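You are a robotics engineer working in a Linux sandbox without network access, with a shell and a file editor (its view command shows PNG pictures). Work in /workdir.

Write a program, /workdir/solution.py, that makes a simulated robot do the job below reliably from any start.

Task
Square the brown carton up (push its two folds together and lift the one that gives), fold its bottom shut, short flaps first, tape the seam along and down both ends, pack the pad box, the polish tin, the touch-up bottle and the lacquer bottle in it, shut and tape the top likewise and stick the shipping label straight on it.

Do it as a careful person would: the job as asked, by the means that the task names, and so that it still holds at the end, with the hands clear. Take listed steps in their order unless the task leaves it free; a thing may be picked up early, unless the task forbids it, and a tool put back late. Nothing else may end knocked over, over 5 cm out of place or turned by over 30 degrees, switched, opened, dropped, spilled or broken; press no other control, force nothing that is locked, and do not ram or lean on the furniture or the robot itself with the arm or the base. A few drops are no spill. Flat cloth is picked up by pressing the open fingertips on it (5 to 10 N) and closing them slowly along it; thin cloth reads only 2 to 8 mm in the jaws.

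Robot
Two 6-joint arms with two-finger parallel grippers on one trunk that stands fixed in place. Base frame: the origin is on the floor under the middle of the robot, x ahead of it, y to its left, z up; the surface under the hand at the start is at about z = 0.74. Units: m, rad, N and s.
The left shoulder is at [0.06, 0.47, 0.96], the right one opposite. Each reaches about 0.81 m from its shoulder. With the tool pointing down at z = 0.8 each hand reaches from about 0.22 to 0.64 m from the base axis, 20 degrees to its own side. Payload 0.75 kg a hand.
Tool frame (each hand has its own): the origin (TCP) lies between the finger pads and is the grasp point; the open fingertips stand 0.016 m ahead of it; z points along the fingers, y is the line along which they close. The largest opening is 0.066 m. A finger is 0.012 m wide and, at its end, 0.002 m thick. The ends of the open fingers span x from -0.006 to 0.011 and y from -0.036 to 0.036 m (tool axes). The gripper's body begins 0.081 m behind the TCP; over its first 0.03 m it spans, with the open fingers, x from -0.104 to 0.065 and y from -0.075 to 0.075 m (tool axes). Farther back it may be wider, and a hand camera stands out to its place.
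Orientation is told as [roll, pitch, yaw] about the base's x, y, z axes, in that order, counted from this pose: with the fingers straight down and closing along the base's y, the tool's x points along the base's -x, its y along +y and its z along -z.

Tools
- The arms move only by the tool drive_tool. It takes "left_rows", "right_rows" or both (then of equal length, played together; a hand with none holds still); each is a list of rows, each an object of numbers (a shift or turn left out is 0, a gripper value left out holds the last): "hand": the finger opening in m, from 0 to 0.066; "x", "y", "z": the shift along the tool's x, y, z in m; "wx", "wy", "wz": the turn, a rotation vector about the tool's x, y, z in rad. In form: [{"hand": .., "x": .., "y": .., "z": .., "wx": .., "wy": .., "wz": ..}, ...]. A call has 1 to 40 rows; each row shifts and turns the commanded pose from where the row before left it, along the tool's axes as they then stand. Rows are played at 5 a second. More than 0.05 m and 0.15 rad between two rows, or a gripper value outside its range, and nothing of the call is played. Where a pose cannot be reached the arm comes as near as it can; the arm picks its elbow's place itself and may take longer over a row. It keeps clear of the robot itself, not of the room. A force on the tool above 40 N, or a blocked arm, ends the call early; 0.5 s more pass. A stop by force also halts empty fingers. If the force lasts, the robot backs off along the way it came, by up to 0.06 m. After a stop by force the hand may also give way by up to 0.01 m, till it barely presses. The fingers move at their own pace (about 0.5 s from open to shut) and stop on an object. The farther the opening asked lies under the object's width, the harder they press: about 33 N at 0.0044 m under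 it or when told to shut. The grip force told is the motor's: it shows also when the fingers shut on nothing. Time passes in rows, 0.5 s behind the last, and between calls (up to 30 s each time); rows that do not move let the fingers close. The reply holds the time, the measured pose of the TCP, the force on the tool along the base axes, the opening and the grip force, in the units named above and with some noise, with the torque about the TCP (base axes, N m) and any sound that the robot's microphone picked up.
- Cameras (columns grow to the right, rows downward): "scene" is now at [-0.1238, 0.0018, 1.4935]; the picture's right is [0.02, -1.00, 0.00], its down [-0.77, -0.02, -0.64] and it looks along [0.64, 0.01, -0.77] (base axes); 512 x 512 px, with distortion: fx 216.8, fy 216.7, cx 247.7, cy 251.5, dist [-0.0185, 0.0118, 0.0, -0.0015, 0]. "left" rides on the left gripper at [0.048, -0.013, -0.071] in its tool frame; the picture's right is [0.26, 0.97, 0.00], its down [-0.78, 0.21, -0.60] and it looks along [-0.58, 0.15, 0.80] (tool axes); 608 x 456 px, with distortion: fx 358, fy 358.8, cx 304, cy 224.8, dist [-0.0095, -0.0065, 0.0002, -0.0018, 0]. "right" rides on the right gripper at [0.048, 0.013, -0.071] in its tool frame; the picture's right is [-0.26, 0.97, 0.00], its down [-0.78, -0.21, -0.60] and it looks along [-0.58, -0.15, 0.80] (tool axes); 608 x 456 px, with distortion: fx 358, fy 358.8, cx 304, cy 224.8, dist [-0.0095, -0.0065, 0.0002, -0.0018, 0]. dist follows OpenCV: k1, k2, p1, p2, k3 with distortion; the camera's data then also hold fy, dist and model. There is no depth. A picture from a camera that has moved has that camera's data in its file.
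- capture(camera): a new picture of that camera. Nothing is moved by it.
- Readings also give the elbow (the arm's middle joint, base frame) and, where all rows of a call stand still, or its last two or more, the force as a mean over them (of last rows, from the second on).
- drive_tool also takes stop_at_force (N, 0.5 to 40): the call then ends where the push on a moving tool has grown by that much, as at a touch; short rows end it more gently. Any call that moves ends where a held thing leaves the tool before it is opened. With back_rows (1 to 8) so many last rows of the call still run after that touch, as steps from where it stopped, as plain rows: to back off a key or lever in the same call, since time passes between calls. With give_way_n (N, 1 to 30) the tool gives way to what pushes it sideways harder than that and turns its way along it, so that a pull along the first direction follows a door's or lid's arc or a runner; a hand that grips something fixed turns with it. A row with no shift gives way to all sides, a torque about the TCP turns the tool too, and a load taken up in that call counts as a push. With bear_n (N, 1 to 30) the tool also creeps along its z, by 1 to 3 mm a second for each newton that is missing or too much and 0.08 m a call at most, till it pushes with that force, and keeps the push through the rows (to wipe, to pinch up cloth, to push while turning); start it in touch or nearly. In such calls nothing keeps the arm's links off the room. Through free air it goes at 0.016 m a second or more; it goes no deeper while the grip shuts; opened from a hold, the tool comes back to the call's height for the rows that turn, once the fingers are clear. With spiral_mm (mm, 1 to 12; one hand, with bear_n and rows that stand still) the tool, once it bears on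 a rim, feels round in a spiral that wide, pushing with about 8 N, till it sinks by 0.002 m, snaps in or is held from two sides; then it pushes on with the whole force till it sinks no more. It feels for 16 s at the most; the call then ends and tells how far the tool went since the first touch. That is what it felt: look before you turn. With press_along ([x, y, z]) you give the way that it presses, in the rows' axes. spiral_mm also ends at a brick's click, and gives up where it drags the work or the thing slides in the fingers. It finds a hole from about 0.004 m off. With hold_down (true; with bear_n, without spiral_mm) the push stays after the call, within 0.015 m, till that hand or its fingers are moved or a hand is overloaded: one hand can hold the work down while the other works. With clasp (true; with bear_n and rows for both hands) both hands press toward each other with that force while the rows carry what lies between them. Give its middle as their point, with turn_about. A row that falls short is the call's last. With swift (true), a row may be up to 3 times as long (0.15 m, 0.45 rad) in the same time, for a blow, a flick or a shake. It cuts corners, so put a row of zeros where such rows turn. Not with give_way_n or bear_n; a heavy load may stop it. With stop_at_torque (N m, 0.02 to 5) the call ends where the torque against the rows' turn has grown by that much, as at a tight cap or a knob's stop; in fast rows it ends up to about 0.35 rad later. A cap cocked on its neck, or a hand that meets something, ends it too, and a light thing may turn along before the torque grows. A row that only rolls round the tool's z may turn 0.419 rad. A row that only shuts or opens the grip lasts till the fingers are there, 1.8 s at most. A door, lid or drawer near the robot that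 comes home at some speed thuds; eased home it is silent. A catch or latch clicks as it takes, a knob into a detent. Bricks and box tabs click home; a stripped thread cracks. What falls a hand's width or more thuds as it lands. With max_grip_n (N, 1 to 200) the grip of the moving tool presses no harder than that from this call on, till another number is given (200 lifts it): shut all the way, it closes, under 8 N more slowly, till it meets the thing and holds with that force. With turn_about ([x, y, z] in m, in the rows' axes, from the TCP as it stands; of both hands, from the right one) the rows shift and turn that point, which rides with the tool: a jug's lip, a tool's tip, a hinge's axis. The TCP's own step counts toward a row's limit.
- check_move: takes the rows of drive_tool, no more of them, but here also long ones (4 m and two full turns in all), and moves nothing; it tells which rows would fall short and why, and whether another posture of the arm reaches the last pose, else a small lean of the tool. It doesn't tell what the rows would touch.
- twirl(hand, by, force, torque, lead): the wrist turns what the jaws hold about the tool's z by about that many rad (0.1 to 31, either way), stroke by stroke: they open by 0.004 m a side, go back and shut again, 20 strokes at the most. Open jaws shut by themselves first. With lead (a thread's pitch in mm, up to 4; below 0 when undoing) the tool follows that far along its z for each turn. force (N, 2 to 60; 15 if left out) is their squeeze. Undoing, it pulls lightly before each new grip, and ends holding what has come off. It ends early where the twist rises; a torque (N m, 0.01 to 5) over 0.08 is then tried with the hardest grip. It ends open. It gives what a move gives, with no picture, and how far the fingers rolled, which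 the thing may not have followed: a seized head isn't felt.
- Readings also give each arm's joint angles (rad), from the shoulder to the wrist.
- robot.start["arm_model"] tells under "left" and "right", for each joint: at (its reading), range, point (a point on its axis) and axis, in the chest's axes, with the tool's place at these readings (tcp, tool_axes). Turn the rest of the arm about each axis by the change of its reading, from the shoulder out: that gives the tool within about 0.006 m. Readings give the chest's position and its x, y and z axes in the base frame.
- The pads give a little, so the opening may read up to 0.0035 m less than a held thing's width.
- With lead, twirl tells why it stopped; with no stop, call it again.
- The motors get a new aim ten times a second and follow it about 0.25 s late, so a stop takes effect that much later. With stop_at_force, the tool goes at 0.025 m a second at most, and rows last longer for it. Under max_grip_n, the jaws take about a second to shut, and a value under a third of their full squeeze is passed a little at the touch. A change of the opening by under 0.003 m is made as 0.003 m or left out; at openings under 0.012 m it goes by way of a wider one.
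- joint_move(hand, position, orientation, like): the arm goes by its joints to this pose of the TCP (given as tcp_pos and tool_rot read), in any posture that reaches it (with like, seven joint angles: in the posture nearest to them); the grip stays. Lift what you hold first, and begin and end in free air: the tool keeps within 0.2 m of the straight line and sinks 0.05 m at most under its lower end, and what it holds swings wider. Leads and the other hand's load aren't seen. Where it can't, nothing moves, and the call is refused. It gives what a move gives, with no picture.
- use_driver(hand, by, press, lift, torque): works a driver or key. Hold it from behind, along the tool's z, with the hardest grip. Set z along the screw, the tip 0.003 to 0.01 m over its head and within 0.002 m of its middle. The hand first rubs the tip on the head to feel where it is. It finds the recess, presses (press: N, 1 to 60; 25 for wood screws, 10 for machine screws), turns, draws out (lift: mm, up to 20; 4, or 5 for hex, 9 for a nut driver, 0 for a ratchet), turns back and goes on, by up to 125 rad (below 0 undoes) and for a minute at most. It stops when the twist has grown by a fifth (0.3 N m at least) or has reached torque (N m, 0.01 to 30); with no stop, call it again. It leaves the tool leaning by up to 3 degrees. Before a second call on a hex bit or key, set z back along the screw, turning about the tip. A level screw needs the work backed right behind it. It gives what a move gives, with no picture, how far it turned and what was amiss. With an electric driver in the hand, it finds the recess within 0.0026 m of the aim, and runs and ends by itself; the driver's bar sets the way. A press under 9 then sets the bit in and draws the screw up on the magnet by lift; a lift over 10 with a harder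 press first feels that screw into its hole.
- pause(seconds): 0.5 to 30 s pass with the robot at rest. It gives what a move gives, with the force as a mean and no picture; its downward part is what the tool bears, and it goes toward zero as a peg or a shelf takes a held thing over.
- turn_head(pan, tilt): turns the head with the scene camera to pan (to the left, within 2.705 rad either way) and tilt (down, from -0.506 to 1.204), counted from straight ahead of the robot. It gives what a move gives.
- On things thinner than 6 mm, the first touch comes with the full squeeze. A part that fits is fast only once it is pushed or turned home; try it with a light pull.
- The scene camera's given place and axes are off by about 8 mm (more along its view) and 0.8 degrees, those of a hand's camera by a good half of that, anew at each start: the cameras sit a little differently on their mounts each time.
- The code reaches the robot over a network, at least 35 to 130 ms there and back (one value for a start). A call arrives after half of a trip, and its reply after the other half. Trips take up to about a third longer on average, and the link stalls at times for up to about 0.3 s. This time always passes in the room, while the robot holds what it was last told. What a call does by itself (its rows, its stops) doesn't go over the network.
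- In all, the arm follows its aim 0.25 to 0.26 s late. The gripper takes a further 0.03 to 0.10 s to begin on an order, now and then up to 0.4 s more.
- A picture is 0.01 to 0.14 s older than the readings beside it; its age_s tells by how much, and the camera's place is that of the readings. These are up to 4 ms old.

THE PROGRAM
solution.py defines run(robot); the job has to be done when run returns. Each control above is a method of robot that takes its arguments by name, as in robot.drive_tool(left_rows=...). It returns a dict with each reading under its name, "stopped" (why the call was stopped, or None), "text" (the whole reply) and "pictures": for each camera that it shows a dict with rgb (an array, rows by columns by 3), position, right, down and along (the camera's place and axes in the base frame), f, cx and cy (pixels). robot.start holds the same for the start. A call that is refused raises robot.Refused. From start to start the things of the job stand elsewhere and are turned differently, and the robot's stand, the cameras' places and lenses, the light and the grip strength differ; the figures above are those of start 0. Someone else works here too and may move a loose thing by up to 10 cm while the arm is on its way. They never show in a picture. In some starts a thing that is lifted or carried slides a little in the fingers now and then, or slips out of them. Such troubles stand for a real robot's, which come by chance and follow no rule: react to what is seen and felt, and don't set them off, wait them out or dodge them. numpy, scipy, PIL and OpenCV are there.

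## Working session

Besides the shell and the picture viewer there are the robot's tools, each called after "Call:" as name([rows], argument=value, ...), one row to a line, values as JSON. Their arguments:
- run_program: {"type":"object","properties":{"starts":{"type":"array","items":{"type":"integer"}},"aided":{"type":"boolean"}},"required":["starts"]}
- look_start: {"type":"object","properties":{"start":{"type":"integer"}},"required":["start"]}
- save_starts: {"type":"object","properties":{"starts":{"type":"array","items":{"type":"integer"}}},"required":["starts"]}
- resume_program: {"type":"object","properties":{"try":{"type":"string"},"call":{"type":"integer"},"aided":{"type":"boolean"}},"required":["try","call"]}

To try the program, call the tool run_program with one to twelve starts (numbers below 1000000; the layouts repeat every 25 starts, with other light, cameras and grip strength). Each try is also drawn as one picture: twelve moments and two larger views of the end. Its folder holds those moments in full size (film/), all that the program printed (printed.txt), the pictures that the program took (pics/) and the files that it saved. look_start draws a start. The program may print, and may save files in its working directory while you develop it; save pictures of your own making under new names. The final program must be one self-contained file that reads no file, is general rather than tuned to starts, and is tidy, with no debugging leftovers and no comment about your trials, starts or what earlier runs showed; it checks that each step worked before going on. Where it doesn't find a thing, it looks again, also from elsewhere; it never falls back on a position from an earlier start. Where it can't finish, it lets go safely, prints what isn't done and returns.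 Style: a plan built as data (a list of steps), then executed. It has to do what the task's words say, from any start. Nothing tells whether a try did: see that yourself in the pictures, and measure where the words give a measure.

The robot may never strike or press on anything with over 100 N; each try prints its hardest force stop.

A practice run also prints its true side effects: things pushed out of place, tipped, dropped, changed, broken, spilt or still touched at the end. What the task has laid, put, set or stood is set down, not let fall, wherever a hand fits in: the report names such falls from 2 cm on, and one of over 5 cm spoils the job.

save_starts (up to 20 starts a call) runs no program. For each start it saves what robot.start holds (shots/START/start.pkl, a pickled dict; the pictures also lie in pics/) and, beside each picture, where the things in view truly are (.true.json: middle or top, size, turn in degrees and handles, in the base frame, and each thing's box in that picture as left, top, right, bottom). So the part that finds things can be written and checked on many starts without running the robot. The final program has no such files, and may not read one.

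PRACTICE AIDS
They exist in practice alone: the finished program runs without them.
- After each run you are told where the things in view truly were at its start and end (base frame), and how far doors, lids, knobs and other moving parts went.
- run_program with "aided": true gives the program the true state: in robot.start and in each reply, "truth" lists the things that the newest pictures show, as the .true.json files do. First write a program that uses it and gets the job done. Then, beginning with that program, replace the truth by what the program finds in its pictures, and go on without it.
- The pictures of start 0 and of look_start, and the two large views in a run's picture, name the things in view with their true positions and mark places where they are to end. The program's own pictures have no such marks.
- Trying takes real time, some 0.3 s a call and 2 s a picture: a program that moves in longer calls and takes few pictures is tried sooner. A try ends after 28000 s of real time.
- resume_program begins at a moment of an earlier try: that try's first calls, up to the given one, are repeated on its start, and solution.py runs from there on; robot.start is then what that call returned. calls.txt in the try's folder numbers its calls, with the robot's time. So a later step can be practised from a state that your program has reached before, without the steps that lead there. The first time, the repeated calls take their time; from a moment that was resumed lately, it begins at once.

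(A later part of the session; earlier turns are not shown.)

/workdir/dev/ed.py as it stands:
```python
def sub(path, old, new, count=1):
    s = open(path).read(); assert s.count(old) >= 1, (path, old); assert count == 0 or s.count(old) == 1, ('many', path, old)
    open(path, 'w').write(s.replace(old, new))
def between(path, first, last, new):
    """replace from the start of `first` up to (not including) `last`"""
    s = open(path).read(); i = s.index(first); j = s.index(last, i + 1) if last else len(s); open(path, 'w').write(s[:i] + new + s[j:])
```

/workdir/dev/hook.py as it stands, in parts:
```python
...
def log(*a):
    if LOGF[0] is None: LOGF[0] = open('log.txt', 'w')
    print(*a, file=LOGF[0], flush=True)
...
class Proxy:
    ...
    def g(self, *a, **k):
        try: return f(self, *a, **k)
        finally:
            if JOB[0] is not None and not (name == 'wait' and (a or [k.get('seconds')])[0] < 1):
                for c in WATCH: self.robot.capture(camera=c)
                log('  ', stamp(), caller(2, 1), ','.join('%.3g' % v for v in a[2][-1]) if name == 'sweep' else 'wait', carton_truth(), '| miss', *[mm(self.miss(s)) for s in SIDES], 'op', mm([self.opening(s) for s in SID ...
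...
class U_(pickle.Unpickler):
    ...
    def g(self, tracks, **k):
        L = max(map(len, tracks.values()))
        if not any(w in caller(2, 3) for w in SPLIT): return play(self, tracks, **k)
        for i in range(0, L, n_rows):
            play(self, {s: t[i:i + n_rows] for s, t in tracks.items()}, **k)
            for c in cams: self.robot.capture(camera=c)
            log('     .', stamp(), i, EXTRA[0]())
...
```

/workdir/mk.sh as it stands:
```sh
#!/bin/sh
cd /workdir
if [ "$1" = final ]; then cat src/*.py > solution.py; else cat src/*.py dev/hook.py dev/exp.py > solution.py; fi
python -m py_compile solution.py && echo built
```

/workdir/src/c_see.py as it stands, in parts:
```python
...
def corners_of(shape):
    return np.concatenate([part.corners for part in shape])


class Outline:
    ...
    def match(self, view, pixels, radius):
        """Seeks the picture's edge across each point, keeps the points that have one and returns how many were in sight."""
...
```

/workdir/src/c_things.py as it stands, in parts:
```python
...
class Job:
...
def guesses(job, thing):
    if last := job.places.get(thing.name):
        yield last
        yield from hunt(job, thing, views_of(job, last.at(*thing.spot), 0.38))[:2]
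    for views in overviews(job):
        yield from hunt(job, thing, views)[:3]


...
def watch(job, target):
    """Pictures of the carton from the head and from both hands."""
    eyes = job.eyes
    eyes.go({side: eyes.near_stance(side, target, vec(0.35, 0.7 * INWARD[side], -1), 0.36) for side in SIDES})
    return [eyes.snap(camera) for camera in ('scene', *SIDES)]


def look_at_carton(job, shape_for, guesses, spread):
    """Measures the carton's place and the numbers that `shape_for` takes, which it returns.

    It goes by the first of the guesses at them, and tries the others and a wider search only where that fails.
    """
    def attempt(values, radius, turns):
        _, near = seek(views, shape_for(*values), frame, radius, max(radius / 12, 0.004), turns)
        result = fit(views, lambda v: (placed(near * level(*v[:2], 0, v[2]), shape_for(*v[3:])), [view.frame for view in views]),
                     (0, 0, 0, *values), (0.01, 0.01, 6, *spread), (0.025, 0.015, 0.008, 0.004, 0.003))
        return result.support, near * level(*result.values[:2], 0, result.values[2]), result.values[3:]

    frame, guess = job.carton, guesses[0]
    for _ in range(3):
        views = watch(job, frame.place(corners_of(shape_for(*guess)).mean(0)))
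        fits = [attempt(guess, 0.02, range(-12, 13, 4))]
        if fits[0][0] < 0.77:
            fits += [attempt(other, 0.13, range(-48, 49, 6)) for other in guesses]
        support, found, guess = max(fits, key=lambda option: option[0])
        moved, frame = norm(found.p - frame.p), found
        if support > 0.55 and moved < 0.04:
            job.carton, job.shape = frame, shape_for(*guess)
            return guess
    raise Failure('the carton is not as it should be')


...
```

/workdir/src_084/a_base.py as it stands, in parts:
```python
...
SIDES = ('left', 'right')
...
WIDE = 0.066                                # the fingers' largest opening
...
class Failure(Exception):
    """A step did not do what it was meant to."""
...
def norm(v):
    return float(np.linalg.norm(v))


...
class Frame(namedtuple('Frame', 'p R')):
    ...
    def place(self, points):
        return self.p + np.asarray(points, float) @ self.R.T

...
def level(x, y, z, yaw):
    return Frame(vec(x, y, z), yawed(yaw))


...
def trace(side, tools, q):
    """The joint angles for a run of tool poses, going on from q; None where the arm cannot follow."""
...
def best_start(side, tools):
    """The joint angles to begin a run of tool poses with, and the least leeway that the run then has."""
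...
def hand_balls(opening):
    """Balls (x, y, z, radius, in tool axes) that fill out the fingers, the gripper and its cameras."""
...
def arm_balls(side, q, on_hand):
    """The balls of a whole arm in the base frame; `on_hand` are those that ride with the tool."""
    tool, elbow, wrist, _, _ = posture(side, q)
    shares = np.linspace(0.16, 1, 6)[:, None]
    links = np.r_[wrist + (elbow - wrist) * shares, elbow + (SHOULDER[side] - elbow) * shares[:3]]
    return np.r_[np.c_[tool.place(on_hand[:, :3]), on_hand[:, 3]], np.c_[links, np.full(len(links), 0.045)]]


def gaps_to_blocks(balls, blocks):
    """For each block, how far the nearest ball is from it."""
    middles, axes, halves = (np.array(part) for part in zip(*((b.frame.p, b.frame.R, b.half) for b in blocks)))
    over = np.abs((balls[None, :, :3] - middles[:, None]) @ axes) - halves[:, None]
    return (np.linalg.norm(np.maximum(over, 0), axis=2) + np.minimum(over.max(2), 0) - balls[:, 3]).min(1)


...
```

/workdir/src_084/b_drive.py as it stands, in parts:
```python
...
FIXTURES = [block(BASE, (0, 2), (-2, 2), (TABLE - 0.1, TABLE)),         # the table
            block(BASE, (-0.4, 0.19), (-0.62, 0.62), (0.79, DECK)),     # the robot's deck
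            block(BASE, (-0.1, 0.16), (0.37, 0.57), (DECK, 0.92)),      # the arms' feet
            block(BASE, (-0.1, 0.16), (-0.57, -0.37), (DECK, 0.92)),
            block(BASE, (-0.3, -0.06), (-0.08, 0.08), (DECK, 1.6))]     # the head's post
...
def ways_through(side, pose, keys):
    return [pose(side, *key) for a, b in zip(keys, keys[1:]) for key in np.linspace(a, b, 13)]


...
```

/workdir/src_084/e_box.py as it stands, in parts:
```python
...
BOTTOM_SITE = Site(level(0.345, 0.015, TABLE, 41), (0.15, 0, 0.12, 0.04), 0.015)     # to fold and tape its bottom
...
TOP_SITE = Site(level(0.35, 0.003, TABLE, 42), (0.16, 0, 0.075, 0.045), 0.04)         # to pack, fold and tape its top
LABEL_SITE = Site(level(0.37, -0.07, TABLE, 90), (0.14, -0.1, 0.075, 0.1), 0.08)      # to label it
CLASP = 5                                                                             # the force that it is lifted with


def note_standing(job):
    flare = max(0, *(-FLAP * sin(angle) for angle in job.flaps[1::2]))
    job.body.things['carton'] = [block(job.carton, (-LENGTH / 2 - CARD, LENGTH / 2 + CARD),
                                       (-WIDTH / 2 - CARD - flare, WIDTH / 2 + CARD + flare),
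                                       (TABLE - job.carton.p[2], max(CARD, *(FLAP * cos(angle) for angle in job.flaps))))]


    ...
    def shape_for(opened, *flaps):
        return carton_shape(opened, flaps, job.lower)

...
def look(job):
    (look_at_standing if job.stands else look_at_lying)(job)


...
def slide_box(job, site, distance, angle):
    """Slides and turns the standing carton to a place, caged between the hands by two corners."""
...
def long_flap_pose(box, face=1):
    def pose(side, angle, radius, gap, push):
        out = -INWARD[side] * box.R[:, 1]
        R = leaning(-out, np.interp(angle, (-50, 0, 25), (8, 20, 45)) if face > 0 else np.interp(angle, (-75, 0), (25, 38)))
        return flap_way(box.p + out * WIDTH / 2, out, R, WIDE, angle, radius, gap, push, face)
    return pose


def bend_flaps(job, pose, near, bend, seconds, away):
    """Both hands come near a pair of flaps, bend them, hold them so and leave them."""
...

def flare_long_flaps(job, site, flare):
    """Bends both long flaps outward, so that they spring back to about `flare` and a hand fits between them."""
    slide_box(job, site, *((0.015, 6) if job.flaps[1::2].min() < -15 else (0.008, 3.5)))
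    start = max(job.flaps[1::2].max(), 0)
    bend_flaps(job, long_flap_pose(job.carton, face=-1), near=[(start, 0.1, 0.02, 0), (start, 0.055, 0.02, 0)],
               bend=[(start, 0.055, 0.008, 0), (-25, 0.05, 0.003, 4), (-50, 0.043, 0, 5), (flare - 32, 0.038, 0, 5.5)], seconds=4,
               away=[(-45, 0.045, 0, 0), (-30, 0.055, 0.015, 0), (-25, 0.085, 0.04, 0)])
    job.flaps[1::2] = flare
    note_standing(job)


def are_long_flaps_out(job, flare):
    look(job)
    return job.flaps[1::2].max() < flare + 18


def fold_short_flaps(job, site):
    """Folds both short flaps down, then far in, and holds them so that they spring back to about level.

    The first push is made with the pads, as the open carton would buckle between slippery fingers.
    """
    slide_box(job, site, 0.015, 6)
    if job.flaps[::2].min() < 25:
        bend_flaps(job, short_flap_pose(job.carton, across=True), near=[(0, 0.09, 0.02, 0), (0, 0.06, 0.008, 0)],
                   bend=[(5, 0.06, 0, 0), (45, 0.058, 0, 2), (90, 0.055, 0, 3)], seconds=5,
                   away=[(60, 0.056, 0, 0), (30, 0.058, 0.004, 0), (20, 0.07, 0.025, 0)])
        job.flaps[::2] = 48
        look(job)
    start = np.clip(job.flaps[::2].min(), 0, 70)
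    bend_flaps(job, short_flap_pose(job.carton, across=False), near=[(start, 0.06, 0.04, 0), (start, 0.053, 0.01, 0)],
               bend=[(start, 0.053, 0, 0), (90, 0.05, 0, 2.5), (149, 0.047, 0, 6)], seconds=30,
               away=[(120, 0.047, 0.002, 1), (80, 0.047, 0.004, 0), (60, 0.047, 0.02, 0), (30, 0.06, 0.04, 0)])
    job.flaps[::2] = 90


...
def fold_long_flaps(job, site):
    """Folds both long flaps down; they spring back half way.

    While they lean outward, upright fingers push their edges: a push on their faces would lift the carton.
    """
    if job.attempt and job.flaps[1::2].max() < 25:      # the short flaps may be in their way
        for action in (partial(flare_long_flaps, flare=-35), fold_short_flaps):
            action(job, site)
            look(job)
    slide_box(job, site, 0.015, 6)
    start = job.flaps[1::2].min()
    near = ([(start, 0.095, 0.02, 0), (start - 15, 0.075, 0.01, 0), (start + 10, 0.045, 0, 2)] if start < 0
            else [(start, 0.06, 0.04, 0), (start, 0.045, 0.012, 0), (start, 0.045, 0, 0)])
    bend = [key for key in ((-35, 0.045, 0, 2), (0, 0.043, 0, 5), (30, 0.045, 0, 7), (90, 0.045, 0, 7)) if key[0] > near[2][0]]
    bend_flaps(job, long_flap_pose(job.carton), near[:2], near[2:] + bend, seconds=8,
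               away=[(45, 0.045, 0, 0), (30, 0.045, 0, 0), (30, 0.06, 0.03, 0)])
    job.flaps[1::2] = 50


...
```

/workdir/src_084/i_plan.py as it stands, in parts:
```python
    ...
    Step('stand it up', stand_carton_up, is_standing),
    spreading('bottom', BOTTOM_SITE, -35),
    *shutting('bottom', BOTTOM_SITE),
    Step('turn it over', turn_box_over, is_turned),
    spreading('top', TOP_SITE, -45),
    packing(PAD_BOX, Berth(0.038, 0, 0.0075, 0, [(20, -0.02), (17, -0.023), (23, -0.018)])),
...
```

```bash
cd /workdir && export OMP_NUM_THREADS=1 OPENBLAS_NUM_THREADS=1 && python - <<'E'
exec(open('dev/ed.py').read())
between('src/e_box.py','def flare_long_flaps','def fold_short_flaps','''def flare_long_flaps(job, site, flare):
    """Bends both long flaps outward, so that they spring back to about `flare` and a hand fits between them.

    The sides of the slanted fingers wedge the flaps' edges apart, which keeps the light carton in the middle.
    """
    def key(angle):
        return angle, *(np.interp(angle, (-77, -48, 0), values) for values in ((0.038, 0.048, 0.055), (0, 0, 0.006), (5.5, 3, 1)))

    slide_box(job, site, *((0.015, 6) if job.flaps[1::2].min() < -15 else (0.008, 3.5)))
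    start = max(job.flaps[1::2].max(), 0)
    bend_flaps(job, long_flap_pose(job.carton, face=-1), near=[(start, 0.1, 0.02, 0), (start, 0.055, 0.02, 0)],
               bend=[(start, 0.055, 0.008, 0), *map(key, np.linspace(-15, 1.7 * flare, 5))], seconds=6,
               away=[(flare, 0.048, 0, 0), (flare + 15, 0.055, 0.015, 0), (flare + 15, 0.09, 0.025, 0)])
    job.flaps[1::2] = flare
    note_standing(job)


def are_long_flaps_out(job, flare):
    look(job)
    return job.flaps[1::2].max() < 0.6 * flare


''')
sub('src/e_box.py','np.interp(angle, (-75, 0), (25, 38))','np.interp(angle, (-75, -45), (25, 38))')
sub('src/e_box.py','flare=-35), fold','flare=SLIGHT_FLARE), fold')
sub('src/e_box.py','''CLASP = 5                                                                             # the force that it is lifted with
''','''CLASP = 5                               # the force that it is lifted with
SLIGHT_FLARE, WIDE_FLARE = -28, -45     # the long flaps' angles that let a hand in to the short flaps, and to the floor
''')
sub('src/i_plan.py','BOTTOM_SITE, -35','BOTTOM_SITE, SLIGHT_FLARE')
sub('src/i_plan.py','TOP_SITE, -45','TOP_SITE, WIDE_FLARE')
between('src/c_things.py',"        return result.support, near * level(*result.values[:2]","    raise Failure('the carton is not as",'''        return result, near * level(*result.values[:2], 0, result.values[2])

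    frame, guess = job.carton, guesses[0]
    for _ in range(3):
        views = watch(job, frame.place(corners_of(shape_for(*guess)).mean(0)))
        fits = [attempt(guess, 0.02, range(-12, 13, 4))]
        if fits[0][0].support < 0.77:
            fits += [attempt(other, 0.13, range(-48, 49, 6)) for other in guesses]
        best, found = max(fits, key=lambda option: (option[0].support - 0.45) * option[0].seen)
        moved, frame, guess = norm(found.p - frame.p), found, best.values[3:]
        if best.support > 0.55 and moved < 0.04:
            job.carton, job.shape = frame, shape_for(*guess)
            return guess
''')
E
cat > /tmp/v3.py <<'E'
exec(open('dev/vo.py').read())
for name,site,z,flare in (('bottom',BOTTOM_SITE,.9115,-28),('top',TOP_SITE,.8425,-45)):
    o=[]
    for side in SIDES:
        L=[];G=[];W=[]
        for dx,dy,da in itertools.product((-.008,.008),(-.008-site.give,.008),(-3.5,3.5)):
            box=level(site.frame.p[0]+dx,site.frame.p[1]+dy,z,site.frame.yaw+da)
            ways=ways_through(side,long_flap_pose(box,-1),[(0,.1,.02,0),(0,.055,.02,0),(-48,.048,0,0),(1.7*flare,.048 if flare>-30 else .038,0,0),(flare,.048,0,0),(flare+15,.055,.015,0),(flare+15,.09,.025,0)])
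            q,l=best_start(side,ways); L.append(l)
            if l>0:
                tr=trace(side,ways,q); G.append(min(gaps_to_blocks(arm_balls(side,q,hand_balls(WIDE)),FIXTURES).min() for q in tr[::3])); W.append(min(abs(q[4]) for q in tr))
        o.append('%s lee %s gap %.3f wrist %.2f'%(side,np.round(L,2),min(G or [-1]),min(W or [-1])))
    print(name,*o,sep='\n  ')
E
python /tmp/v3.py
# how would the new ranking have chosen in recorded runs?
python - <<'E'
import re,glob
for f in sorted(glob.glob('/workdir/runs/08[14]_start*/log.txt')):
    grp=[]
    for l in open(f):
        m=re.match(r'\s+fit #\d+ c\d+ attempt sup (\S+) seen (\d+) \[(.*)\]',l)
        if m: grp.append((float(m[1]),int(m[2]),[round(float(x)) for x in m[3].split()[3:]]))
        else:
            if len(grp)>1 and 'LOOK' in l:
                a=max(grp,key=lambda g:g[0]); b=max(grp,key=lambda g:(g[0]-.45)*g[1])
                if max(abs(x-y) for x,y in zip(a[2],b[2]))>8: print(f[14:26],a,b,l.split('true')[1].strip()[:50])
            grp=[]
E
```

```text
bottom
  left lee [1.05 1.07 0.95 0.98 1.07 1.05 0.98 1.  ] gap 0.125 wrist 0.42
  right lee [0.67 0.54 0.6  0.4  0.62 0.48 0.51 0.22] gap 0.074 wrist 1.42
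top
  left lee [0.88 0.86 0.89 0.93 0.86 0.84 0.92 0.95] gap 0.051 wrist 0.21
  right lee [0.63 0.53 0.53 0.41 0.58 0.48 0.48 0.35] gap 0.070 wrist 1.21
081_start13/ (0.76, 590, [90, 101, 86, 84, 87]) (0.76, 609, [90, 81, 86, 84, 87]) fb=90 kb=90 lb=92 lw=89 rb=93 mid(356 -42 861) c(2
084_start12/ (0.76, 600, [88, 98, 52, 89, 55]) (0.76, 648, [88, 93, 51, 87, 90]) fb=50 kb=52 lb=90 lw=88 rb=88 mid(338 6 861) c(289
084_start19/ (0.73, 552, [93, 100, 86, 80, 88]) (0.73, 566, [93, 84, 86, 80, 88]) ft=90 kt=90 lb=89 lt=90 lw=87 rb=89 rt=90 mid(358 
084_start8/l (0.7, 677, [90, 0, 12, 0, -18]) (0.69, 823, [90, 0, -45, 2, -18]) fb=-46 kb=-18 lw=89 mid(355 -6 861) c(309 50 861) 
084_start8/l (0.69, 666, [89, 0, 9, 0, -18]) (0.68, 832, [89, 0, -49, 0, -18]) fb=-50 kb=-19 lw=88 mid(378 -31 861) c(334 26 861)
084_start8/l (0.72, 661, [92, 1, 14, 0, -19]) (0.69, 822, [92, 1, -39, 0, -19]) fb=-41 kb=-18 lw=91 mid(355 -1 861) c(313 58 861) 
084_start8/l (0.71, 597, [94, 1, 16, -2, -19]) (0.69, 773, [94, 1, -39, -1, -19]) fb=-40 kb=-18 lw=93 mid(353 2 861) c(309 59 861) y
084_start8/l (0.7, 582, [94, 0, 12, -1, -19]) (0.67, 758, [94, 0, -39, -1, -19]) fb=-40 kb=-18 lw=93 mid(354 3 861) c(310 60 861) y
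084_start8/l (0.74, 645, [92, 4, 9, 2, -19]) (0.71, 808, [92, 3, -41, 2, -19]) fb=-43 kb=-18 lw=91 mid(361 -2 861) c(322 59 861) 
084_start8/l (0.69, 594, [92, 0, 18, -2, -19]) (0.68, 773, [92, 0, -41, -2, -19]) fb=-42 kb=-18 lw=91 mid(356 1 861) c(314 60 861) y
084_start8/l (0.72, 599, [93, 1, 11, -2, -19]) (0.7, 771, [93, 1, -40, -1, -19]) fb=-42 kb=-18 lw=92 mid(355 2 861) c(312 60 861) y
084_start8/l (0.71, 657, [92, 3, 13, -1, -19]) (0.68, 832, [92, 3, -40, -1, -19]) fb=-42 kb=-18 lw=92 mid(355 2 861) c(312 60 861) y
084_start8/l (0.69, 605, [94, 1, 14, -1, -19]) (0.66, 770, [94, 0, -40, 0, -19]) fb=-41 kb=-18 lw=94 mid(356 2 861) c(312 59 861) y
084_start8/l (0.71, 563, [96, 0, 8, 2, -19]) (0.68, 729, [96, 0, -40, 2, -19]) fb=-41 kb=-18 lw=95 mid(354 1 861) c(310 57 861) y
084_start8/l (0.72, 563, [98, 4, 11, -2, -19]) (0.69, 735, [97, 4, -40, -2, -19]) fb=-41 kb=-18 lw=96 mid(355 1 861) c(311 58 861) y
084_start8/l (0.68, 620, [97, 0, 15, -1, -19]) (0.65, 799, [97, 0, -40, -1, -19]) fb=-41 kb=-18 lw=96 mid(355 1 861) c(311 58 861) y
084_start8/l (0.69, 668, [97, 0, 20, -1, -18]) (0.66, 835, [97, 0, -40, -1, -18]) fb=-41 kb=-18 lw=96 mid(355 1 861) c(311 57 861) y
084_start8/l (0.71, 603, [97, 0, 18, -1, -19]) (0.68, 780, [97, 0, -39, -1, -19]) fb=-41 kb=-18 lw=96 mid(356 1 861) c(311 57 861) y
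084_start8/l (0.7, 599, [98, 1, 16, -2, -19]) (0.7, 776, [98, 1, -39, -2, -19]) fb=-41 kb=-18 lw=96 mid(357 1 861) c(313 58 861) y
084_start8/l (0.67, 669, [97, 0, 13, -1, -19]) (0.63, 824, [97, 0, -39, 0, -18]) fb=-41 kb=-18 lw=96 mid(357 1 861) c(313 58 861) y
084_start8/l (0.69, 613, [97, 0, 19, -1, -19]) (0.64, 782, [97, 0, -39, 0, -19]) fb=-40 kb=-18 lw=96 mid(356 2 861) c(312 59 861) y
084_start8/l (0.68, 651, [97, 0, 16, -1, -19]) (0.65, 816, [97, 0, -39, -1, -18]) fb=-40 kb=-18 lw=96 mid(356 2 861) c(313 60 861) y
084_start8/l (0.7, 593, [97, 0, 20, -1, -19]) (0.66, 774, [97, 0, -39, -1, -19]) fb=-40 kb=-18 lw=96 mid(357 2 861) c(313 60 861) y
084_start8/l (0.68, 665, [97, 0, 18, -1, -18]) (0.65, 830, [97, 0, -39, 0, -18]) fb=-40 kb=-18 lw=96 mid(357 2 861) c(313 60 861) y
```

```bash
cd /workdir && export OMP_NUM_THREADS=1 OPENBLAS_NUM_THREADS=1 && cat dev/sim.py | head -70; cat dev/exp.py; time python dev/sim.py 1,2,7,18 2>&1 | tail
```

```text
# offline logic test: fake kinematic robot, vision replaced by the truth; reports failures and least gaps per step
import glob,sys,pickle,time,traceback
for f in sorted(glob.glob('/workdir/src/*.py')): exec(compile(open(f).read(),f,'exec'))
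exec(open('/workdir/dev/lay.py').read().split("if __name__")[0])
s_=open('/workdir/dev/off.py').read(); exec(s_[s_.index('class Fake'):])
np.set_printoptions(suppress=True,linewidth=200,precision=3)
LEAF=pickle.load(open('/workdir/dev/leaf.pkl','rb'))
def simulate(n):
    o=lay(n); F=Fake(startof(n)); job=Job(F); b=job.body; out=[]
    T={g.name:level(*o[g.name]['centre'][:2],TABLE,o[g.name]['yaw']) for g in GOODS}
    x=o.get('red tape gun',dict(centre=[.474,.363,.769],yaw=9)); T[GUN.name]=level(*x['centre'],x['yaw'])*level(.1415,-.0505,0,0)
    x=o['shipping label']; T['label']=level(*x['centre'],x['yaw']+90)
    yaw=o['brown carton inside']['yaw']+90; p=vec(*o['brown carton back wall']['centre'])+heading(yaw+90)*.14; T['carton']=level(p[0],p[1],TABLE,yaw)
    G=globals(); G.update(ORIG)
    class V: frame=None
    Eyes.snap=lambda s,c:V(); Eyes.calibrate=lambda s,v,sh,f:(f,.9)
    G['hunt']=lambda job,th,v,**k:[T[th.name]]; G['shows_tape']=lambda *a:True
    G['measure']=lambda th,v,g,*a:T[th.name] if norm(T[th.name].p-g.p)<.03 else g
    def lac(job,shape_for,gs,sp): watch(job,job.carton.place(corners_of(shape_for(*gs[0])).mean(0))); return vec(*gs[0])
    G['look_at_carton']=lac
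    G['fit']=lambda v,m,g,*a:Fit(vec(*g),.9,100,0)
    def sg(job,side,frame,h,**k): T[job.held[side][0].name]=frame; ORIG['set_good'](job,side,frame,h,**k); F.held[side]=0
    G['set_good']=sg
    def pg(job,good,side,hold): F.held[side]=good.spans[0][1][1]*2; ORIG['pick_good'](job,good,side,hold)
    G['pick_good']=pg
    def ca(job,good,side,hold,goal): info.append('%s:%s%d'%(good.name[:3],side[0],np.degrees(np.arccos(-hold.R[2,2])))); ORIG['carry'](job,good,side,hold,goal)
    G['carry']=ca
    def tg(job): F.held['left']=.02; ORIG['take_gun'](job); F.held['left']=0
    G['take_gun']=tg
    def pp(job,l): r=ORIG['plan_pinch'](job,l); info.append('pinch%d/%d'%r); return r
    G['plan_pinch']=pp
    class S(list):
        def __contains__(s,x): return True
    b.sounds=S(); worst={}; info=[]
    leaf=block(level(*LEAF[n][0],LEAF[n][1])*Frame(ZERO,turn_about((0,1,0),27)),(0,.01),(-.21,.21),(0,.297)) if n not in (5,6,13) else block(Frame(vec(.7,0,.74),turn_about((0,1,0),27)),(0,.01),(-.3,.3),(0,.297))
    play=Body.play
    def spy(tracks,**k):
        L=max(map(len,tracks.values())); fn=sys._getframe(2).f_code.co_name
        for i in range(0,L,2):
            balls={s:b.arms[s].balls(*((tracks[s][min(i,len(tracks[s])-1)][:2]) if s in tracks else ())) for s in SIDES}
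            names=['deck','foot','foot','post','leaf']+[k for k,bs in b.things.items() if k not in('carton','backdrop','unknown') for _ in bs]; blocks=FIXTURES[1:]+[leaf]+[x for k,bs in b.things.items() if k not in('carton','backdrop','unknown') for x in bs]
            for s in tracks:
                for nm,g in list(zip(names,gaps_to_blocks(balls[s],blocks)))+[('arm',gap_between(*balls.values()))]:
                    if nm=='foot' or (nm=='label' and b.arms[s].load.balls.size==4) or (nm in (x.name for x in GOODS) and fn in('pick_good','set_good','carry')) or (nm==GUN.name and fn in('take_gun','put_gun_back','glide')) or (nm=='label' and fn=='peel_label'): continue
                    key=(cur[0],s[0],nm[:6])
                    if VERB and g<LIM: print(key,fn,i,L,round(g*1e3),posture(s,tracks[s][min(i,len(tracks[s])-1)][0]).tool.p)
                    if g<worst.get(key,LIM): worst[key]=g
        play(b,tracks,**k)
    b.play=spy; cur=['']; t0=time.time()
    for i,st in enumerate(PLAN):
        cur[0]='%d%s'%(i,getattr(st.action,'func',st.action).__name__[:10])
        try: st.action(job); require(st.check(job),'check')
        except Failure as f:
            out.append('FAIL %s: %s @%s'%(cur[0],f,'>'.join('%s:%d'%(x.name,x.lineno) for x in traceback.extract_tb(sys.exc_info()[2])[1:-1]))); break
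    return '%2d t=%d cpu=%d %s %s | %s'%(n,F.t,time.time()-t0,' '.join(info),' '.join(out),' '.join('%s/%s/%s=%d'%(*k,v*1e3) for k,v in worst.items()))
_req=require
def require(c,t): _req(c or 'roller' in t,t)
LIM=.004; import os; VERB=os.environ.get('VERB')
ORIG={k:globals()[k] for k in('set_good','pick_good','carry','take_gun','plan_pinch')}
if __name__=='__main__':
    from multiprocessing import Pool
    with Pool(2,maxtasksperchild=1) as p:
        for r in p.imap(simulate,[int(a) for a in sys.argv[1:]] or range(25)): print(r,flush=True)
TRIES = 5
Traceback (most recent call last):
  File "/workdir/dev/sim.py", line 63, in <module>
    for r in p.imap(simulate,[int(a) for a in sys.argv[1:]] or range(25)): print(r,flush=True)
                              ~~~^^^
ValueError: invalid literal for int() with base 10: '1,2,7,18'
real	0m0.429s
user	0m0.384s
sys	0m0.047s
```

```bash
cd /workdir && export OMP_NUM_THREADS=1 OPENBLAS_NUM_THREADS=1 && time python dev/sim.py 1 2 7 18 24 5 2>&1 | tail | cut -c1-250; ./mk.sh
```

```text
 1 t=1418 cpu=14 pol:r9 tou:r9 lac:r9 pad:r50 pinch25/0  | 6fold_short/l/arm=3 6fold_short/r/arm=3 8tape_seam/r/arm=3 15fold_short/l/arm=3 15fold_short/r/arm=3 17tape_seam/r/arm=3 18stick_labe/l/label=1
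 2 t=1398 cpu=14 pol:r9 lac:r9 pad:r19 tou:r29 pinch25/0  | 6fold_short/l/arm=3 6fold_short/r/arm=3 8tape_seam/r/arm=3 15fold_short/l/arm=3 15fold_short/r/arm=3 17tape_seam/r/arm=3 18stick_labe/l/label=1
 7 t=1448 cpu=14 pol:r9 tou:r9 pad:r18 lac:l29 lac:r9 pinch25/0  | 6fold_short/l/arm=3 6fold_short/r/arm=3 8tape_seam/r/arm=3 15fold_short/l/arm=3 15fold_short/r/arm=3 17tape_seam/r/arm=3 18stick_labe/l/label=1
18 t=1403 cpu=15 pad:r0 tou:r9 lac:r9 pol:r9 pinch32/-12  | 6fold_short/l/arm=3 6fold_short/r/arm=3 8tape_seam/r/arm=3 15fold_short/l/arm=3 15fold_short/r/arm=3 17tape_seam/r/arm=3 18stick_labe/l/label=0
24 t=1429 cpu=14 pad:r0 tou:r9 lac:r9 pol:l19 pol:r9 pinch25/0  | 6fold_short/l/arm=3 6fold_short/r/arm=3 8tape_seam/r/arm=3 15fold_short/l/arm=3 15fold_short/r/arm=3 17tape_seam/r/arm=3 18stick_labe/l/label=1
 5 t=1450 cpu=13 lac:r9 pol:r9 pad:r39 tou:l9 tou:r9 pinch25/0  | 6fold_short/l/arm=3 6fold_short/r/arm=3 8tape_seam/r/arm=3 15fold_short/l/arm=3 15fold_short/r/arm=3 17tape_seam/r/arm=3 18stick_labe/l/label=1
built
real	0m43.988s
user	1m26.383s
sys	0m0.162s
```

Call:
run_program(starts=[8,10,15,20,1,2,7,18,24,5,22,13], aided=true)

```text
start 8: the program ran to its end; ended at 1683 s after 867 calls; force stops 0; side effects: none; picture: runs/085_start8/film.png
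truly, at the start (base frame, m): brown carton middle [0.363, 0.145, 0.742], turned -90.0 degrees; pad box middle [0.485, -0.175, 0.754], turned -108.0 degrees; brown carton inside top [0.318, 0.145, 0.813], turned -90.0 degrees; polish tin middle [0.621, -0.092, 0.753], turned -137.0 degrees; touch-up bottle middle [0.55, -0.187, 0.777], turned -20.0 degrees; lacquer bottle middle [0.66, 0.127, 0.777], turned 110.0 degrees; shipping label middle [0.576, 0.24, 0.815], turned -90.0 degrees; brown carton left bottom flap middle [0.281, 0.175, 0.748], turned to 0.0 degrees (shut 90.0, open 0.0); brown carton left wall middle [0.363, 0.175, 0.748], turned to 2.0 degrees (shut 90.0, open 0.0); brown carton front bottom flap middle [0.277, 0.145, 0.742], turned to 0.0 degrees (shut 90.0, open 0.0); brown carton left top flap middle [0.445, 0.175, 0.748], turned to 0.0 degrees (shut 90.0, open 0.0); brown carton front top flap middle [0.449, 0.145, 0.742], turned to 0.0 degrees (shut 90.0, open 0.0); brown carton back bottom flap middle [0.277, 0.005, 0.751], turned to 0.0 degrees (shut 90.0, open 0.0); brown carton back wall middle [0.363, 0.005, 0.751], turned to 178.0 degrees (shut 90.0, open 0.0); brown carton back top flap middle [0.449, 0.005, 0.751], turned to 0.0 degrees (shut 90.0, open 0.0); red tape gun middle [0.407, 0.384, 0.769], turned 2.0 degrees
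truly, at the end (base frame, m): brown carton middle [0.436, -0.079, 0.792], turned -93.0 degrees; shipping label middle [0.389, -0.082, 0.845], turned 177.0 degrees; red tape gun middle [0.412, 0.384, 0.769], turned 2.0 degrees; brown carton right top flap middle [0.359, -0.144, 0.839], turned to 90.1 degrees (shut 90.0, open 0.0); brown carton right wall middle [0.358, -0.179, 0.792], turned to 87.8 degrees (shut 90.0, open 0.0); brown carton back top flap middle [0.328, -0.078, 0.843], turned to 90.2 degrees (shut 90.0, open 0.0); brown carton front top flap middle [0.4, -0.077, 0.843], turned to 90.3 degrees (shut 90.0, open 0.0); brown carton back wall middle [0.292, -0.076, 0.792], turned to 92.2 degrees (shut 90.0, open 0.0)
truly, parts that move: brown carton left bottom flap turns from 90 (shut) to 0 (open) degrees: 0 at the start, 0 to 148.7 on the way, 89.7 at the end; brown carton left wall turns from 90 (shut) to 0 (open) degrees: 2 at the start, 2 to 134.7 on the way, 87.8 at the end; brown carton front bottom flap turns from 90 (shut) to 0 (open) degrees: 0 at the start, -55.2 to 90.3 on the way, 90 at the end; brown carton left top flap turns from 90 (shut) to 0 (open) degrees: 0 at the start, 0 to 148.1 on the way, 90 at the end; brown carton front top flap turns from 90 (shut) to 0 (open) degrees: 0 at the start, -83 to 90.4 on the way, 90.3 at the end; brown carton back bottom flap turns from 90 (shut) to 0 (open) degrees: 0 at the start, -49.3 to 90.4 on the way, 90 at the end; brown carton back wall turns from 90 (shut) to 0 (open) degrees: 178 at the start, 45.3 to 178 on the way, 92.2 at the end; brown carton back top flap turns from 90 (shut) to 0 (open) degrees: 0 at the start, -89.5 to 90.4 on the way, 90.2 at the end
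done

start 10: the program ran to its end; ended at 407 s after 242 calls; force stops 0; side effects: none; picture: runs/085_start10/film.png
truly, at the start (base frame, m): pad box middle [0.396, -0.124, 0.754], turned 180.0 degrees; brown carton inside top [0.318, 0.145, 0.813], turned -90.0 degrees; polish tin middle [0.572, 0.136, 0.753], turned -1.0 degrees; touch-up bottle middle [0.575, -0.301, 0.777], turned 51.0 degrees; lacquer bottle middle [0.537, -0.132, 0.777], turned -23.0 degrees; shipping label middle [0.576, 0.24, 0.815], turned -90.0 degrees; brown carton back wall middle [0.363, 0.005, 0.751], turned to 178.0 degrees (shut 90.0, open 0.0); brown carton back bottom flap middle [0.277, 0.005, 0.751], turned to 0.0 degrees (shut 90.0, open 0.0); brown carton back top flap middle [0.449, 0.005, 0.751], turned to 0.0 degrees (shut 90.0, open 0.0); brown carton front bottom flap middle [0.277, 0.145, 0.742], turned to 0.0 degrees (shut 90.0, open 0.0); brown carton left wall middle [0.363, 0.175, 0.748], turned to 2.0 degrees (shut 90.0, open 0.0); brown carton front top flap middle [0.449, 0.145, 0.742], turned to 0.0 degrees (shut 90.0, open 0.0); brown carton left bottom flap middle [0.281, 0.175, 0.748], turned to 0.0 degrees (shut 90.0, open 0.0); brown carton left top flap middle [0.445, 0.175, 0.748], turned to 0.0 degrees (shut 90.0, open 0.0)
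truly, at the end (base frame, m): pad box middle [0.496, -0.492, 0.754], turned 18.0 degrees; brown carton inside top [0.318, 0.145, 0.813], turned -90.0 degrees; polish tin middle [0.497, -0.608, 0.753], turned -124.0 degrees; touch-up bottle middle [0.618, -0.277, 0.755], turned 112.0 degrees; lacquer bottle middle [0.404, -0.548, 0.777], turned -65.0 degrees; shipping label middle [0.576, 0.24, 0.815], turned -90.0 degrees; red tape gun middle [0.407, 0.384, 0.769], turned 2.0 degrees; brown carton left bottom flap middle [0.281, 0.175, 0.748], turned to 0.0 degrees (shut 90.0, open 0.0); brown carton left wall middle [0.363, 0.175, 0.748], turned to 2.0 degrees (shut 90.0, open 0.0); brown carton front bottom flap middle [0.277, 0.145, 0.742], turned to 0.0 degrees (shut 90.0, open 0.0); brown carton left top flap middle [0.445, 0.175, 0.748], turned to 0.0 degrees (shut 90.0, open 0.0); brown carton front top flap middle [0.449, 0.145, 0.742], turned to 0.0 degrees (shut 90.0, open 0.0)
truly, parts that move: brown carton back wall turns from 90 (shut) to 0 (open) degrees: 178 at the start, 178 to 178 on the way, 178 at the end; brown carton back bottom flap turns from 90 (shut) to 0 (open) degrees: 0 at the start, 0 to 0 on the way, 0 at the end; brown carton back top flap turns from 90 (shut) to 0 (open) degrees: 0 at the start, 0 to 0 on the way, 0 at the end; brown carton front bottom flap turns from 90 (shut) to 0 (open) degrees: 0 at the start, 0 to 0 on the way, 0 at the end; brown carton left wall turns from 90 (shut) to 0 (open) degrees: 2 at the start, 2 to 2 on the way, 2 at the end; brown carton front top flap turns from 90 (shut) to 0 (open) degrees: 0 at the start, 0 to 0 on the way, 0 at the end; brown carton left bottom flap turns from 90 (shut) to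 0 (open) degrees: 0 at the start, 0 to 0 on the way, 0 at the end; brown carton left top flap turns from 90 (shut) to 0 (open) degrees: 0 at the start, 0 to 0 on the way, 0 at the end
Trying to set the goods aside: stopped in row 8 (right hand): the held thing left the tool; the commanded pose is now the measured one.
Trying to set the goods aside: the touch-up bottle is out of reach.
Trying to set the goods aside: the touch-up bottle is out of reach.
Trying to set the goods aside: the touch-up bottle is out of reach.
Trying to set the goods aside: the touch-up bottle is out of reach.
Not done: set the goods aside

start 15: the program ran to its end; ended at 1704 s after 859 calls; force stops 0; side effects: none; picture: runs/085_start15/film.png
truly, at the start (base frame, m): brown carton middle [0.413, 0.122, 0.742], turned -91.0 degrees; pad box middle [0.618, -0.121, 0.754], turned -173.0 degrees; brown carton inside top [0.368, 0.123, 0.813], turned -91.0 degrees; polish tin middle [0.655, -0.19, 0.753], turned 7.0 degrees; touch-up bottle middle [0.573, 0.024, 0.777], turned -15.0 degrees; lacquer bottle middle [0.484, -0.183, 0.777], turned 155.0 degrees; shipping label middle [0.626, 0.24, 0.815], turned -90.0 degrees; brown carton left bottom flap middle [0.331, 0.154, 0.748], turned to 0.0 degrees (shut 90.0, open 0.0); brown carton front bottom flap middle [0.326, 0.124, 0.742], turned to 0.0 degrees (shut 90.0, open 0.0); brown carton left wall middle [0.413, 0.153, 0.748], turned to 2.0 degrees (shut 90.0, open 0.0); brown carton back bottom flap middle [0.325, -0.016, 0.751], turned to 0.0 degrees (shut 90.0, open 0.0); brown carton left top flap middle [0.496, 0.152, 0.748], turned to 0.0 degrees (shut 90.0, open 0.0); brown carton back wall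 middle [0.411, -0.017, 0.751], turned to 178.0 degrees (shut 90.0, open 0.0); brown carton front top flap middle [0.499, 0.121, 0.742], turned to 0.0 degrees (shut 90.0, open 0.0); brown carton back top flap middle [0.497, -0.018, 0.751], turned to 0.0 degrees (shut 90.0, open 0.0); red tape gun middle [0.457, 0.384, 0.769], turned 2.0 degrees
truly, at the end (base frame, m): brown carton middle [0.432, -0.072, 0.792], turned -92.0 degrees; shipping label middle [0.381, -0.075, 0.845], turned 179.0 degrees; red tape gun middle [0.462, 0.383, 0.769], turned 1.0 degrees; brown carton right top flap middle [0.357, -0.139, 0.839], turned to 90.0 degrees (shut 90.0, open 0.0); brown carton right wall middle [0.357, -0.174, 0.792], turned to 88.0 degrees (shut 90.0, open 0.0); brown carton back top flap middle [0.324, -0.074, 0.843], turned to 90.2 degrees (shut 90.0, open 0.0); brown carton front top flap middle [0.396, -0.071, 0.843], turned to 90.3 degrees (shut 90.0, open 0.0); brown carton back wall middle [0.288, -0.072, 0.792], turned to 92.0 degrees (shut 90.0, open 0.0)
truly, parts that move: brown carton left bottom flap turns from 90 (shut) to 0 (open) degrees: 0 at the start, 0 to 148.5 on the way, 89.7 at the end; brown carton front bottom flap turns from 90 (shut) to 0 (open) degrees: 0 at the start, -49.3 to 90.3 on the way, 90 at the end; brown carton left wall turns from 90 (shut) to 0 (open) degrees: 2 at the start, 2 to 135 on the way, 88 at the end; brown carton back bottom flap turns from 90 (shut) to 0 (open) degrees: 0 at the start, -49.3 to 90.4 on the way, 90 at the end; brown carton left top flap turns from 90 (shut) to 0 (open) degrees: 0 at the start, 0 to 148.8 on the way, 90.1 at the end; brown carton back wall turns from 90 (shut) to 0 (open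) degrees: 178 at the start, 45 to 178 on the way, 92 at the end; brown carton front top flap turns from 90 (shut) to 0 (open) degrees: 0 at the start, -77.5 to 90.4 on the way, 90.3 at the end; brown carton back top flap turns from 90 (shut) to 0 (open) degrees: 0 at the start, -82.8 to 90.3 on the way, 90.2 at the end
done

start 20: the program ran to its end; ended at 1610 s after 845 calls; force stops 0; side effects: none; picture: runs/085_start20/film.png
truly, at the start (base frame, m): brown carton middle [0.348, 0.066, 0.742], turned -105.0 degrees; pad box middle [0.548, -0.104, 0.754], turned -172.0 degrees; brown carton inside top [0.305, 0.078, 0.813], turned -105.0 degrees; polish tin middle [0.479, -0.303, 0.753], turned 114.0 degrees; touch-up bottle middle [0.511, 0.033, 0.777], turned 138.0 degrees; lacquer bottle middle [0.511, -0.182, 0.777], turned -91.0 degrees; shipping label middle [0.55, 0.231, 0.815], turned -91.0 degrees; brown carton back wall middle [0.312, -0.069, 0.751], turned to 178.0 degrees (shut 90.0, open 0.0); brown carton back top flap middle [0.396, -0.091, 0.751], turned to 0.0 degrees (shut 90.0, open 0.0); brown carton left bottom flap middle [0.276, 0.116, 0.748], turned to 0.0 degrees (shut 90.0, open 0.0); brown carton left wall middle [0.356, 0.096, 0.748], turned to 2.0 degrees (shut 90.0, open 0.0); brown carton front bottom flap middle [0.264, 0.088, 0.742], turned to 0.0 degrees (shut 90.0, open 0.0); brown carton back bottom flap middle [0.229, -0.047, 0.751], turned to 0.0 degrees (shut 90.0, open 0.0); brown carton left top flap middle [0.435, 0.075, 0.748], turned to 0.0 degrees (shut 90.0, open 0.0); brown carton front top flap middle [0.431, 0.044, 0.742], turned to 0.0 degrees (shut 90.0, open 0.0); red tape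 gun middle [0.431, 0.381, 0.769], turned -1.0 degrees
truly, at the end (base frame, m): brown carton middle [0.432, -0.077, 0.792], turned -92.0 degrees; shipping label middle [0.381, -0.077, 0.845], turned 179.0 degrees; red tape gun middle [0.458, 0.372, 0.769], turned -2.0 degrees; brown carton right top flap middle [0.357, -0.144, 0.839], turned to 90.2 degrees (shut 90.0, open 0.0); brown carton right wall middle [0.357, -0.179, 0.792], turned to 87.8 degrees (shut 90.0, open 0.0); brown carton back top flap middle [0.324, -0.079, 0.843], turned to 90.3 degrees (shut 90.0, open 0.0); brown carton front top flap middle [0.397, -0.076, 0.843], turned to 90.3 degrees (shut 90.0, open 0.0); brown carton back wall middle [0.289, -0.078, 0.792], turned to 92.2 degrees (shut 90.0, open 0.0)
truly, parts that move: brown carton back wall turns from 90 (shut) to 0 (open) degrees: 178 at the start, 45 to 178 on the way, 92.2 at the end; brown carton back top flap turns from 90 (shut) to 0 (open) degrees: 0 at the start, -78.1 to 90.4 on the way, 90.3 at the end; brown carton left bottom flap turns from 90 (shut) to 0 (open) degrees: 0 at the start, 0 to 148.6 on the way, 89.7 at the end; brown carton left wall turns from 90 (shut) to 0 (open) degrees: 2 at the start, 2 to 135 on the way, 87.8 at the end; brown carton front bottom flap turns from 90 (shut) to 0 (open) degrees: 0 at the start, -46 to 90.3 on the way, 90 at the end; brown carton back bottom flap turns from 90 (shut) to 0 (open) degrees: 0 at the start, -48.8 to 90.4 on the way, 90 at the end; brown carton left top flap turns from 90 (shut) to 0 (open) degrees: 0 at the start, 0 to 148.2 on the way, 90 at the end; brown carton front top flap turns from 90 (shut) to 0 (open) degrees: 0 at the start, -84.2 to 90.4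 on the way, 90.3 at the end
done

start 1: the program ran to its end; ended at 323 s after 195 calls; force stops 0; side effects: none; picture: runs/085_start1/film.png
truly, at the start (base frame, m): brown carton middle [0.363, 0.145, 0.742], turned -90.0 degrees; pad box middle [0.604, 0.056, 0.754], turned 46.0 degrees; brown carton inside top [0.318, 0.145, 0.813], turned -90.0 degrees; polish tin middle [0.437, -0.235, 0.753], turned 12.0 degrees; touch-up bottle middle [0.598, -0.302, 0.777], turned -30.0 degrees; lacquer bottle middle [0.612, -0.198, 0.777], turned -174.0 degrees; shipping label middle [0.576, 0.24, 0.815], turned -90.0 degrees; brown carton back wall middle [0.363, 0.005, 0.751], turned to 178.0 degrees (shut 90.0, open 0.0); brown carton back bottom flap middle [0.277, 0.005, 0.751], turned to 0.0 degrees (shut 90.0, open 0.0); brown carton left bottom flap middle [0.28, 0.175, 0.748], turned to 0.0 degrees (shut 90.0, open 0.0); brown carton back top flap middle [0.449, 0.005, 0.751], turned to 0.0 degrees (shut 90.0, open 0.0); brown carton left wall middle [0.363, 0.175, 0.748], turned to 2.0 degrees (shut 90.0, open 0.0); brown carton front bottom flap middle [0.277, 0.145, 0.742], turned to 0.0 degrees (shut 90.0, open 0.0); brown carton left top flap middle [0.445, 0.175, 0.748], turned to 0.0 degrees (shut 90.0, open 0.0); brown carton front top flap middle [0.449, 0.145, 0.742], turned to 0.0 degrees (shut 90.0, open 0.0); red tape gun middle [0.406, 0.384, 0.769], turned 2.0 degrees
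truly, at the end (base frame, m): pad box middle [0.604, 0.056, 0.754], turned 46.0 degrees; brown carton inside top [0.318, 0.145, 0.813], turned -90.0 degrees; polish tin middle [0.492, -0.491, 0.753], turned -21.0 degrees; touch-up bottle middle [0.403, -0.552, 0.777], turned -58.0 degrees; lacquer bottle middle [0.492, -0.609, 0.777], turned 139.0 degrees; shipping label middle [0.576, 0.24, 0.815], turned -90.0 degrees; red tape gun middle [0.406, 0.384, 0.769], turned 2.0 degrees; brown carton left bottom flap middle [0.28, 0.175, 0.748], turned to 0.0 degrees (shut 90.0, open 0.0); brown carton left wall middle [0.363, 0.175, 0.748], turned to 2.0 degrees (shut 90.0, open 0.0); brown carton front bottom flap middle [0.277, 0.145, 0.742], turned to 0.0 degrees (shut 90.0, open 0.0); brown carton left top flap middle [0.445, 0.175, 0.748], turned to 0.0 degrees (shut 90.0, open 0.0); brown carton front top flap middle [0.449, 0.145, 0.742], turned to 0.0 degrees (shut 90.0, open 0.0)
truly, parts that move: brown carton back wall turns from 90 (shut) to 0 (open) degrees: 178 at the start, 178 to 178 on the way, 178 at the end; brown carton back bottom flap turns from 90 (shut) to 0 (open) degrees: 0 at the start, 0 to 0 on the way, 0 at the end; brown carton left bottom flap turns from 90 (shut) to 0 (open) degrees: 0 at the start, 0 to 0 on the way, 0 at the end; brown carton back top flap turns from 90 (shut) to 0 (open) degrees: 0 at the start, 0 to 0 on the way, 0 at the end; brown carton left wall turns from 90 (shut) to 0 (open) degrees: 2 at the start, 2 to 2 on the way, 2 at the end; brown carton front bottom flap turns from 90 (shut) to 0 (open) degrees: 0 at the start, 0 to 0 on the way, 0 at the end; brown carton left top flap turns from 90 (shut) to 0 (open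) degrees: 0 at the start, 0 to 0 on the way, 0 at the end; brown carton front top flap turns from 90 (shut) to 0 (open) degrees: 0 at the start, 0 to 0 on the way, 0 at the end
Trying to set the goods aside: the pad box is out of reach.
Trying to set the goods aside: the pad box is out of reach.
Trying to set the goods aside: the pad box is out of reach.
Trying to set the goods aside: the pad box is out of reach.
Trying to set the goods aside: the pad box is out of reach.
Not done: set the goods aside

start 2: the program ran to its end; ended at 1753 s after 884 calls; force stops 0; side effects: none; picture: runs/085_start2/film.png
truly, at the start (base frame, m): brown carton middle [0.359, 0.084, 0.742], turned -109.0 degrees; pad box middle [0.601, -0.129, 0.754], turned -170.0 degrees; brown carton inside top [0.317, 0.098, 0.813], turned -109.0 degrees; polish tin middle [0.481, -0.236, 0.753], turned 7.0 degrees; touch-up bottle middle [0.594, -0.033, 0.777], turned 13.0 degrees; lacquer bottle middle [0.526, -0.047, 0.777], turned -132.0 degrees; shipping label middle [0.578, 0.234, 0.815], turned -75.0 degrees; brown carton left wall middle [0.369, 0.112, 0.748], turned to 2.0 degrees (shut 90.0, open 0.0); brown carton left bottom flap middle [0.292, 0.139, 0.748], turned to 0.0 degrees (shut 90.0, open 0.0); brown carton left top flap middle [0.447, 0.085, 0.748], turned to 0.0 degrees (shut 90.0, open 0.0); brown carton front bottom flap middle [0.278, 0.112, 0.742], turned to 0.0 degrees (shut 90.0, open 0.0); brown carton back wall middle [0.313, -0.048, 0.751], turned to 178.0 degrees (shut 90.0, open 0.0); brown carton back top flap middle [0.395, -0.077, 0.751], turned to 0.0 degrees (shut 90.0, open 0.0); brown carton front top flap middle [0.441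, 0.055, 0.742], turned to 0.0 degrees (shut 90.0, open 0.0); brown carton back bottom flap middle [0.232, -0.02, 0.751], turned to 0.0 degrees (shut 90.0, open 0.0); red tape gun middle [0.415, 0.418, 0.769], turned -5.0 degrees
truly, at the end (base frame, m): brown carton middle [0.436, -0.066, 0.792], turned -92.0 degrees; shipping label middle [0.388, -0.069, 0.845], turned 179.0 degrees; red tape gun middle [0.418, 0.418, 0.769], turned -5.0 degrees; brown carton right top flap middle [0.361, -0.133, 0.839], turned to 90.0 degrees (shut 90.0, open 0.0); brown carton right wall middle [0.362, -0.168, 0.792], turned to 87.8 degrees (shut 90.0, open 0.0); brown carton back top flap middle [0.328, -0.068, 0.843], turned to 90.2 degrees (shut 90.0, open 0.0); brown carton front top flap middle [0.401, -0.065, 0.843], turned to 90.3 degrees (shut 90.0, open 0.0); brown carton back wall middle [0.293, -0.067, 0.792], turned to 92.2 degrees (shut 90.0, open 0.0)
truly, parts that move: brown carton left wall turns from 90 (shut) to 0 (open) degrees: 2 at the start, 2 to 135 on the way, 87.8 at the end; brown carton left bottom flap turns from 90 (shut) to 0 (open) degrees: 0 at the start, 0 to 148.9 on the way, 89.7 at the end; brown carton left top flap turns from 90 (shut) to 0 (open) degrees: 0 at the start, 0 to 148.1 on the way, 90 at the end; brown carton front bottom flap turns from 90 (shut) to 0 (open) degrees: 0 at the start, -48.5 to 90.3 on the way, 90 at the end; brown carton back wall turns from 90 (shut) to 0 (open) degrees: 178 at the start, 45 to 178 on the way, 92.2 at the end; brown carton back top flap turns from 90 (shut) to 0 (open) degrees: 0 at the start, -85.8 to 90.3 on the way, 90.2 at the end; brown carton front top flap turns from 90 (shut) to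 0 (open) degrees: 0 at the start, -82.7 to 90.4 on the way, 90.3 at the end; brown carton back bottom flap turns from 90 (shut) to 0 (open) degrees: 0 at the start, -48.2 to 90.4 on the way, 90 at the end
Trying to tape the top: stopped in row 32 (left hand): the held thing left the tool; the commanded pose is now the measured one.
done

start 7: the program ran to its end; ended at 1309 s after 713 calls; force stops 1, the hardest at 40 N; side effects: none; picture: runs/085_start7/film.png
truly, at the start (base frame, m): pad box middle [0.614, -0.124, 0.754], turned 127.0 degrees; brown carton inside top [0.23, 0.119, 0.813], turned -59.0 degrees; polish tin middle [0.425, -0.23, 0.753], turned 91.0 degrees; touch-up bottle middle [0.42, -0.125, 0.777], turned 38.0 degrees; lacquer bottle middle [0.625, 0.095, 0.777], turned -42.0 degrees; shipping label middle [0.523, 0.243, 0.815], turned -67.0 degrees; brown carton left top flap middle [0.324, 0.21, 0.748], turned to 0.0 degrees (shut 90.0, open 0.0); brown carton front top flap middle [0.343, 0.186, 0.742], turned to 0.0 degrees (shut 90.0, open 0.0); brown carton back wall middle [0.34, 0.022, 0.751], turned to 178.0 degrees (shut 90.0, open 0.0); brown carton back bottom flap middle [0.266, -0.022, 0.751], turned to 0.0 degrees (shut 90.0, open 0.0); brown carton left wall middle [0.253, 0.168, 0.748], turned to 2.0 degrees (shut 90.0, open 0.0); brown carton back top flap middle [0.414, 0.066, 0.751], turned to 0.0 degrees (shut 90.0, open 0.0); label feeder middle [0.558, 0.258, 0.777], turned -67.0 degrees; brown carton left bottom flap middle [0.183, 0.126, 0.748], turned to 0.0 degrees (shut 90.0, open 0.0); red tape gun middle [0.408, 0.432, 0.769], turned 6.0 degrees; carton leaflet middle [0.775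, 0.068, 0.873], turned -91.0 degrees
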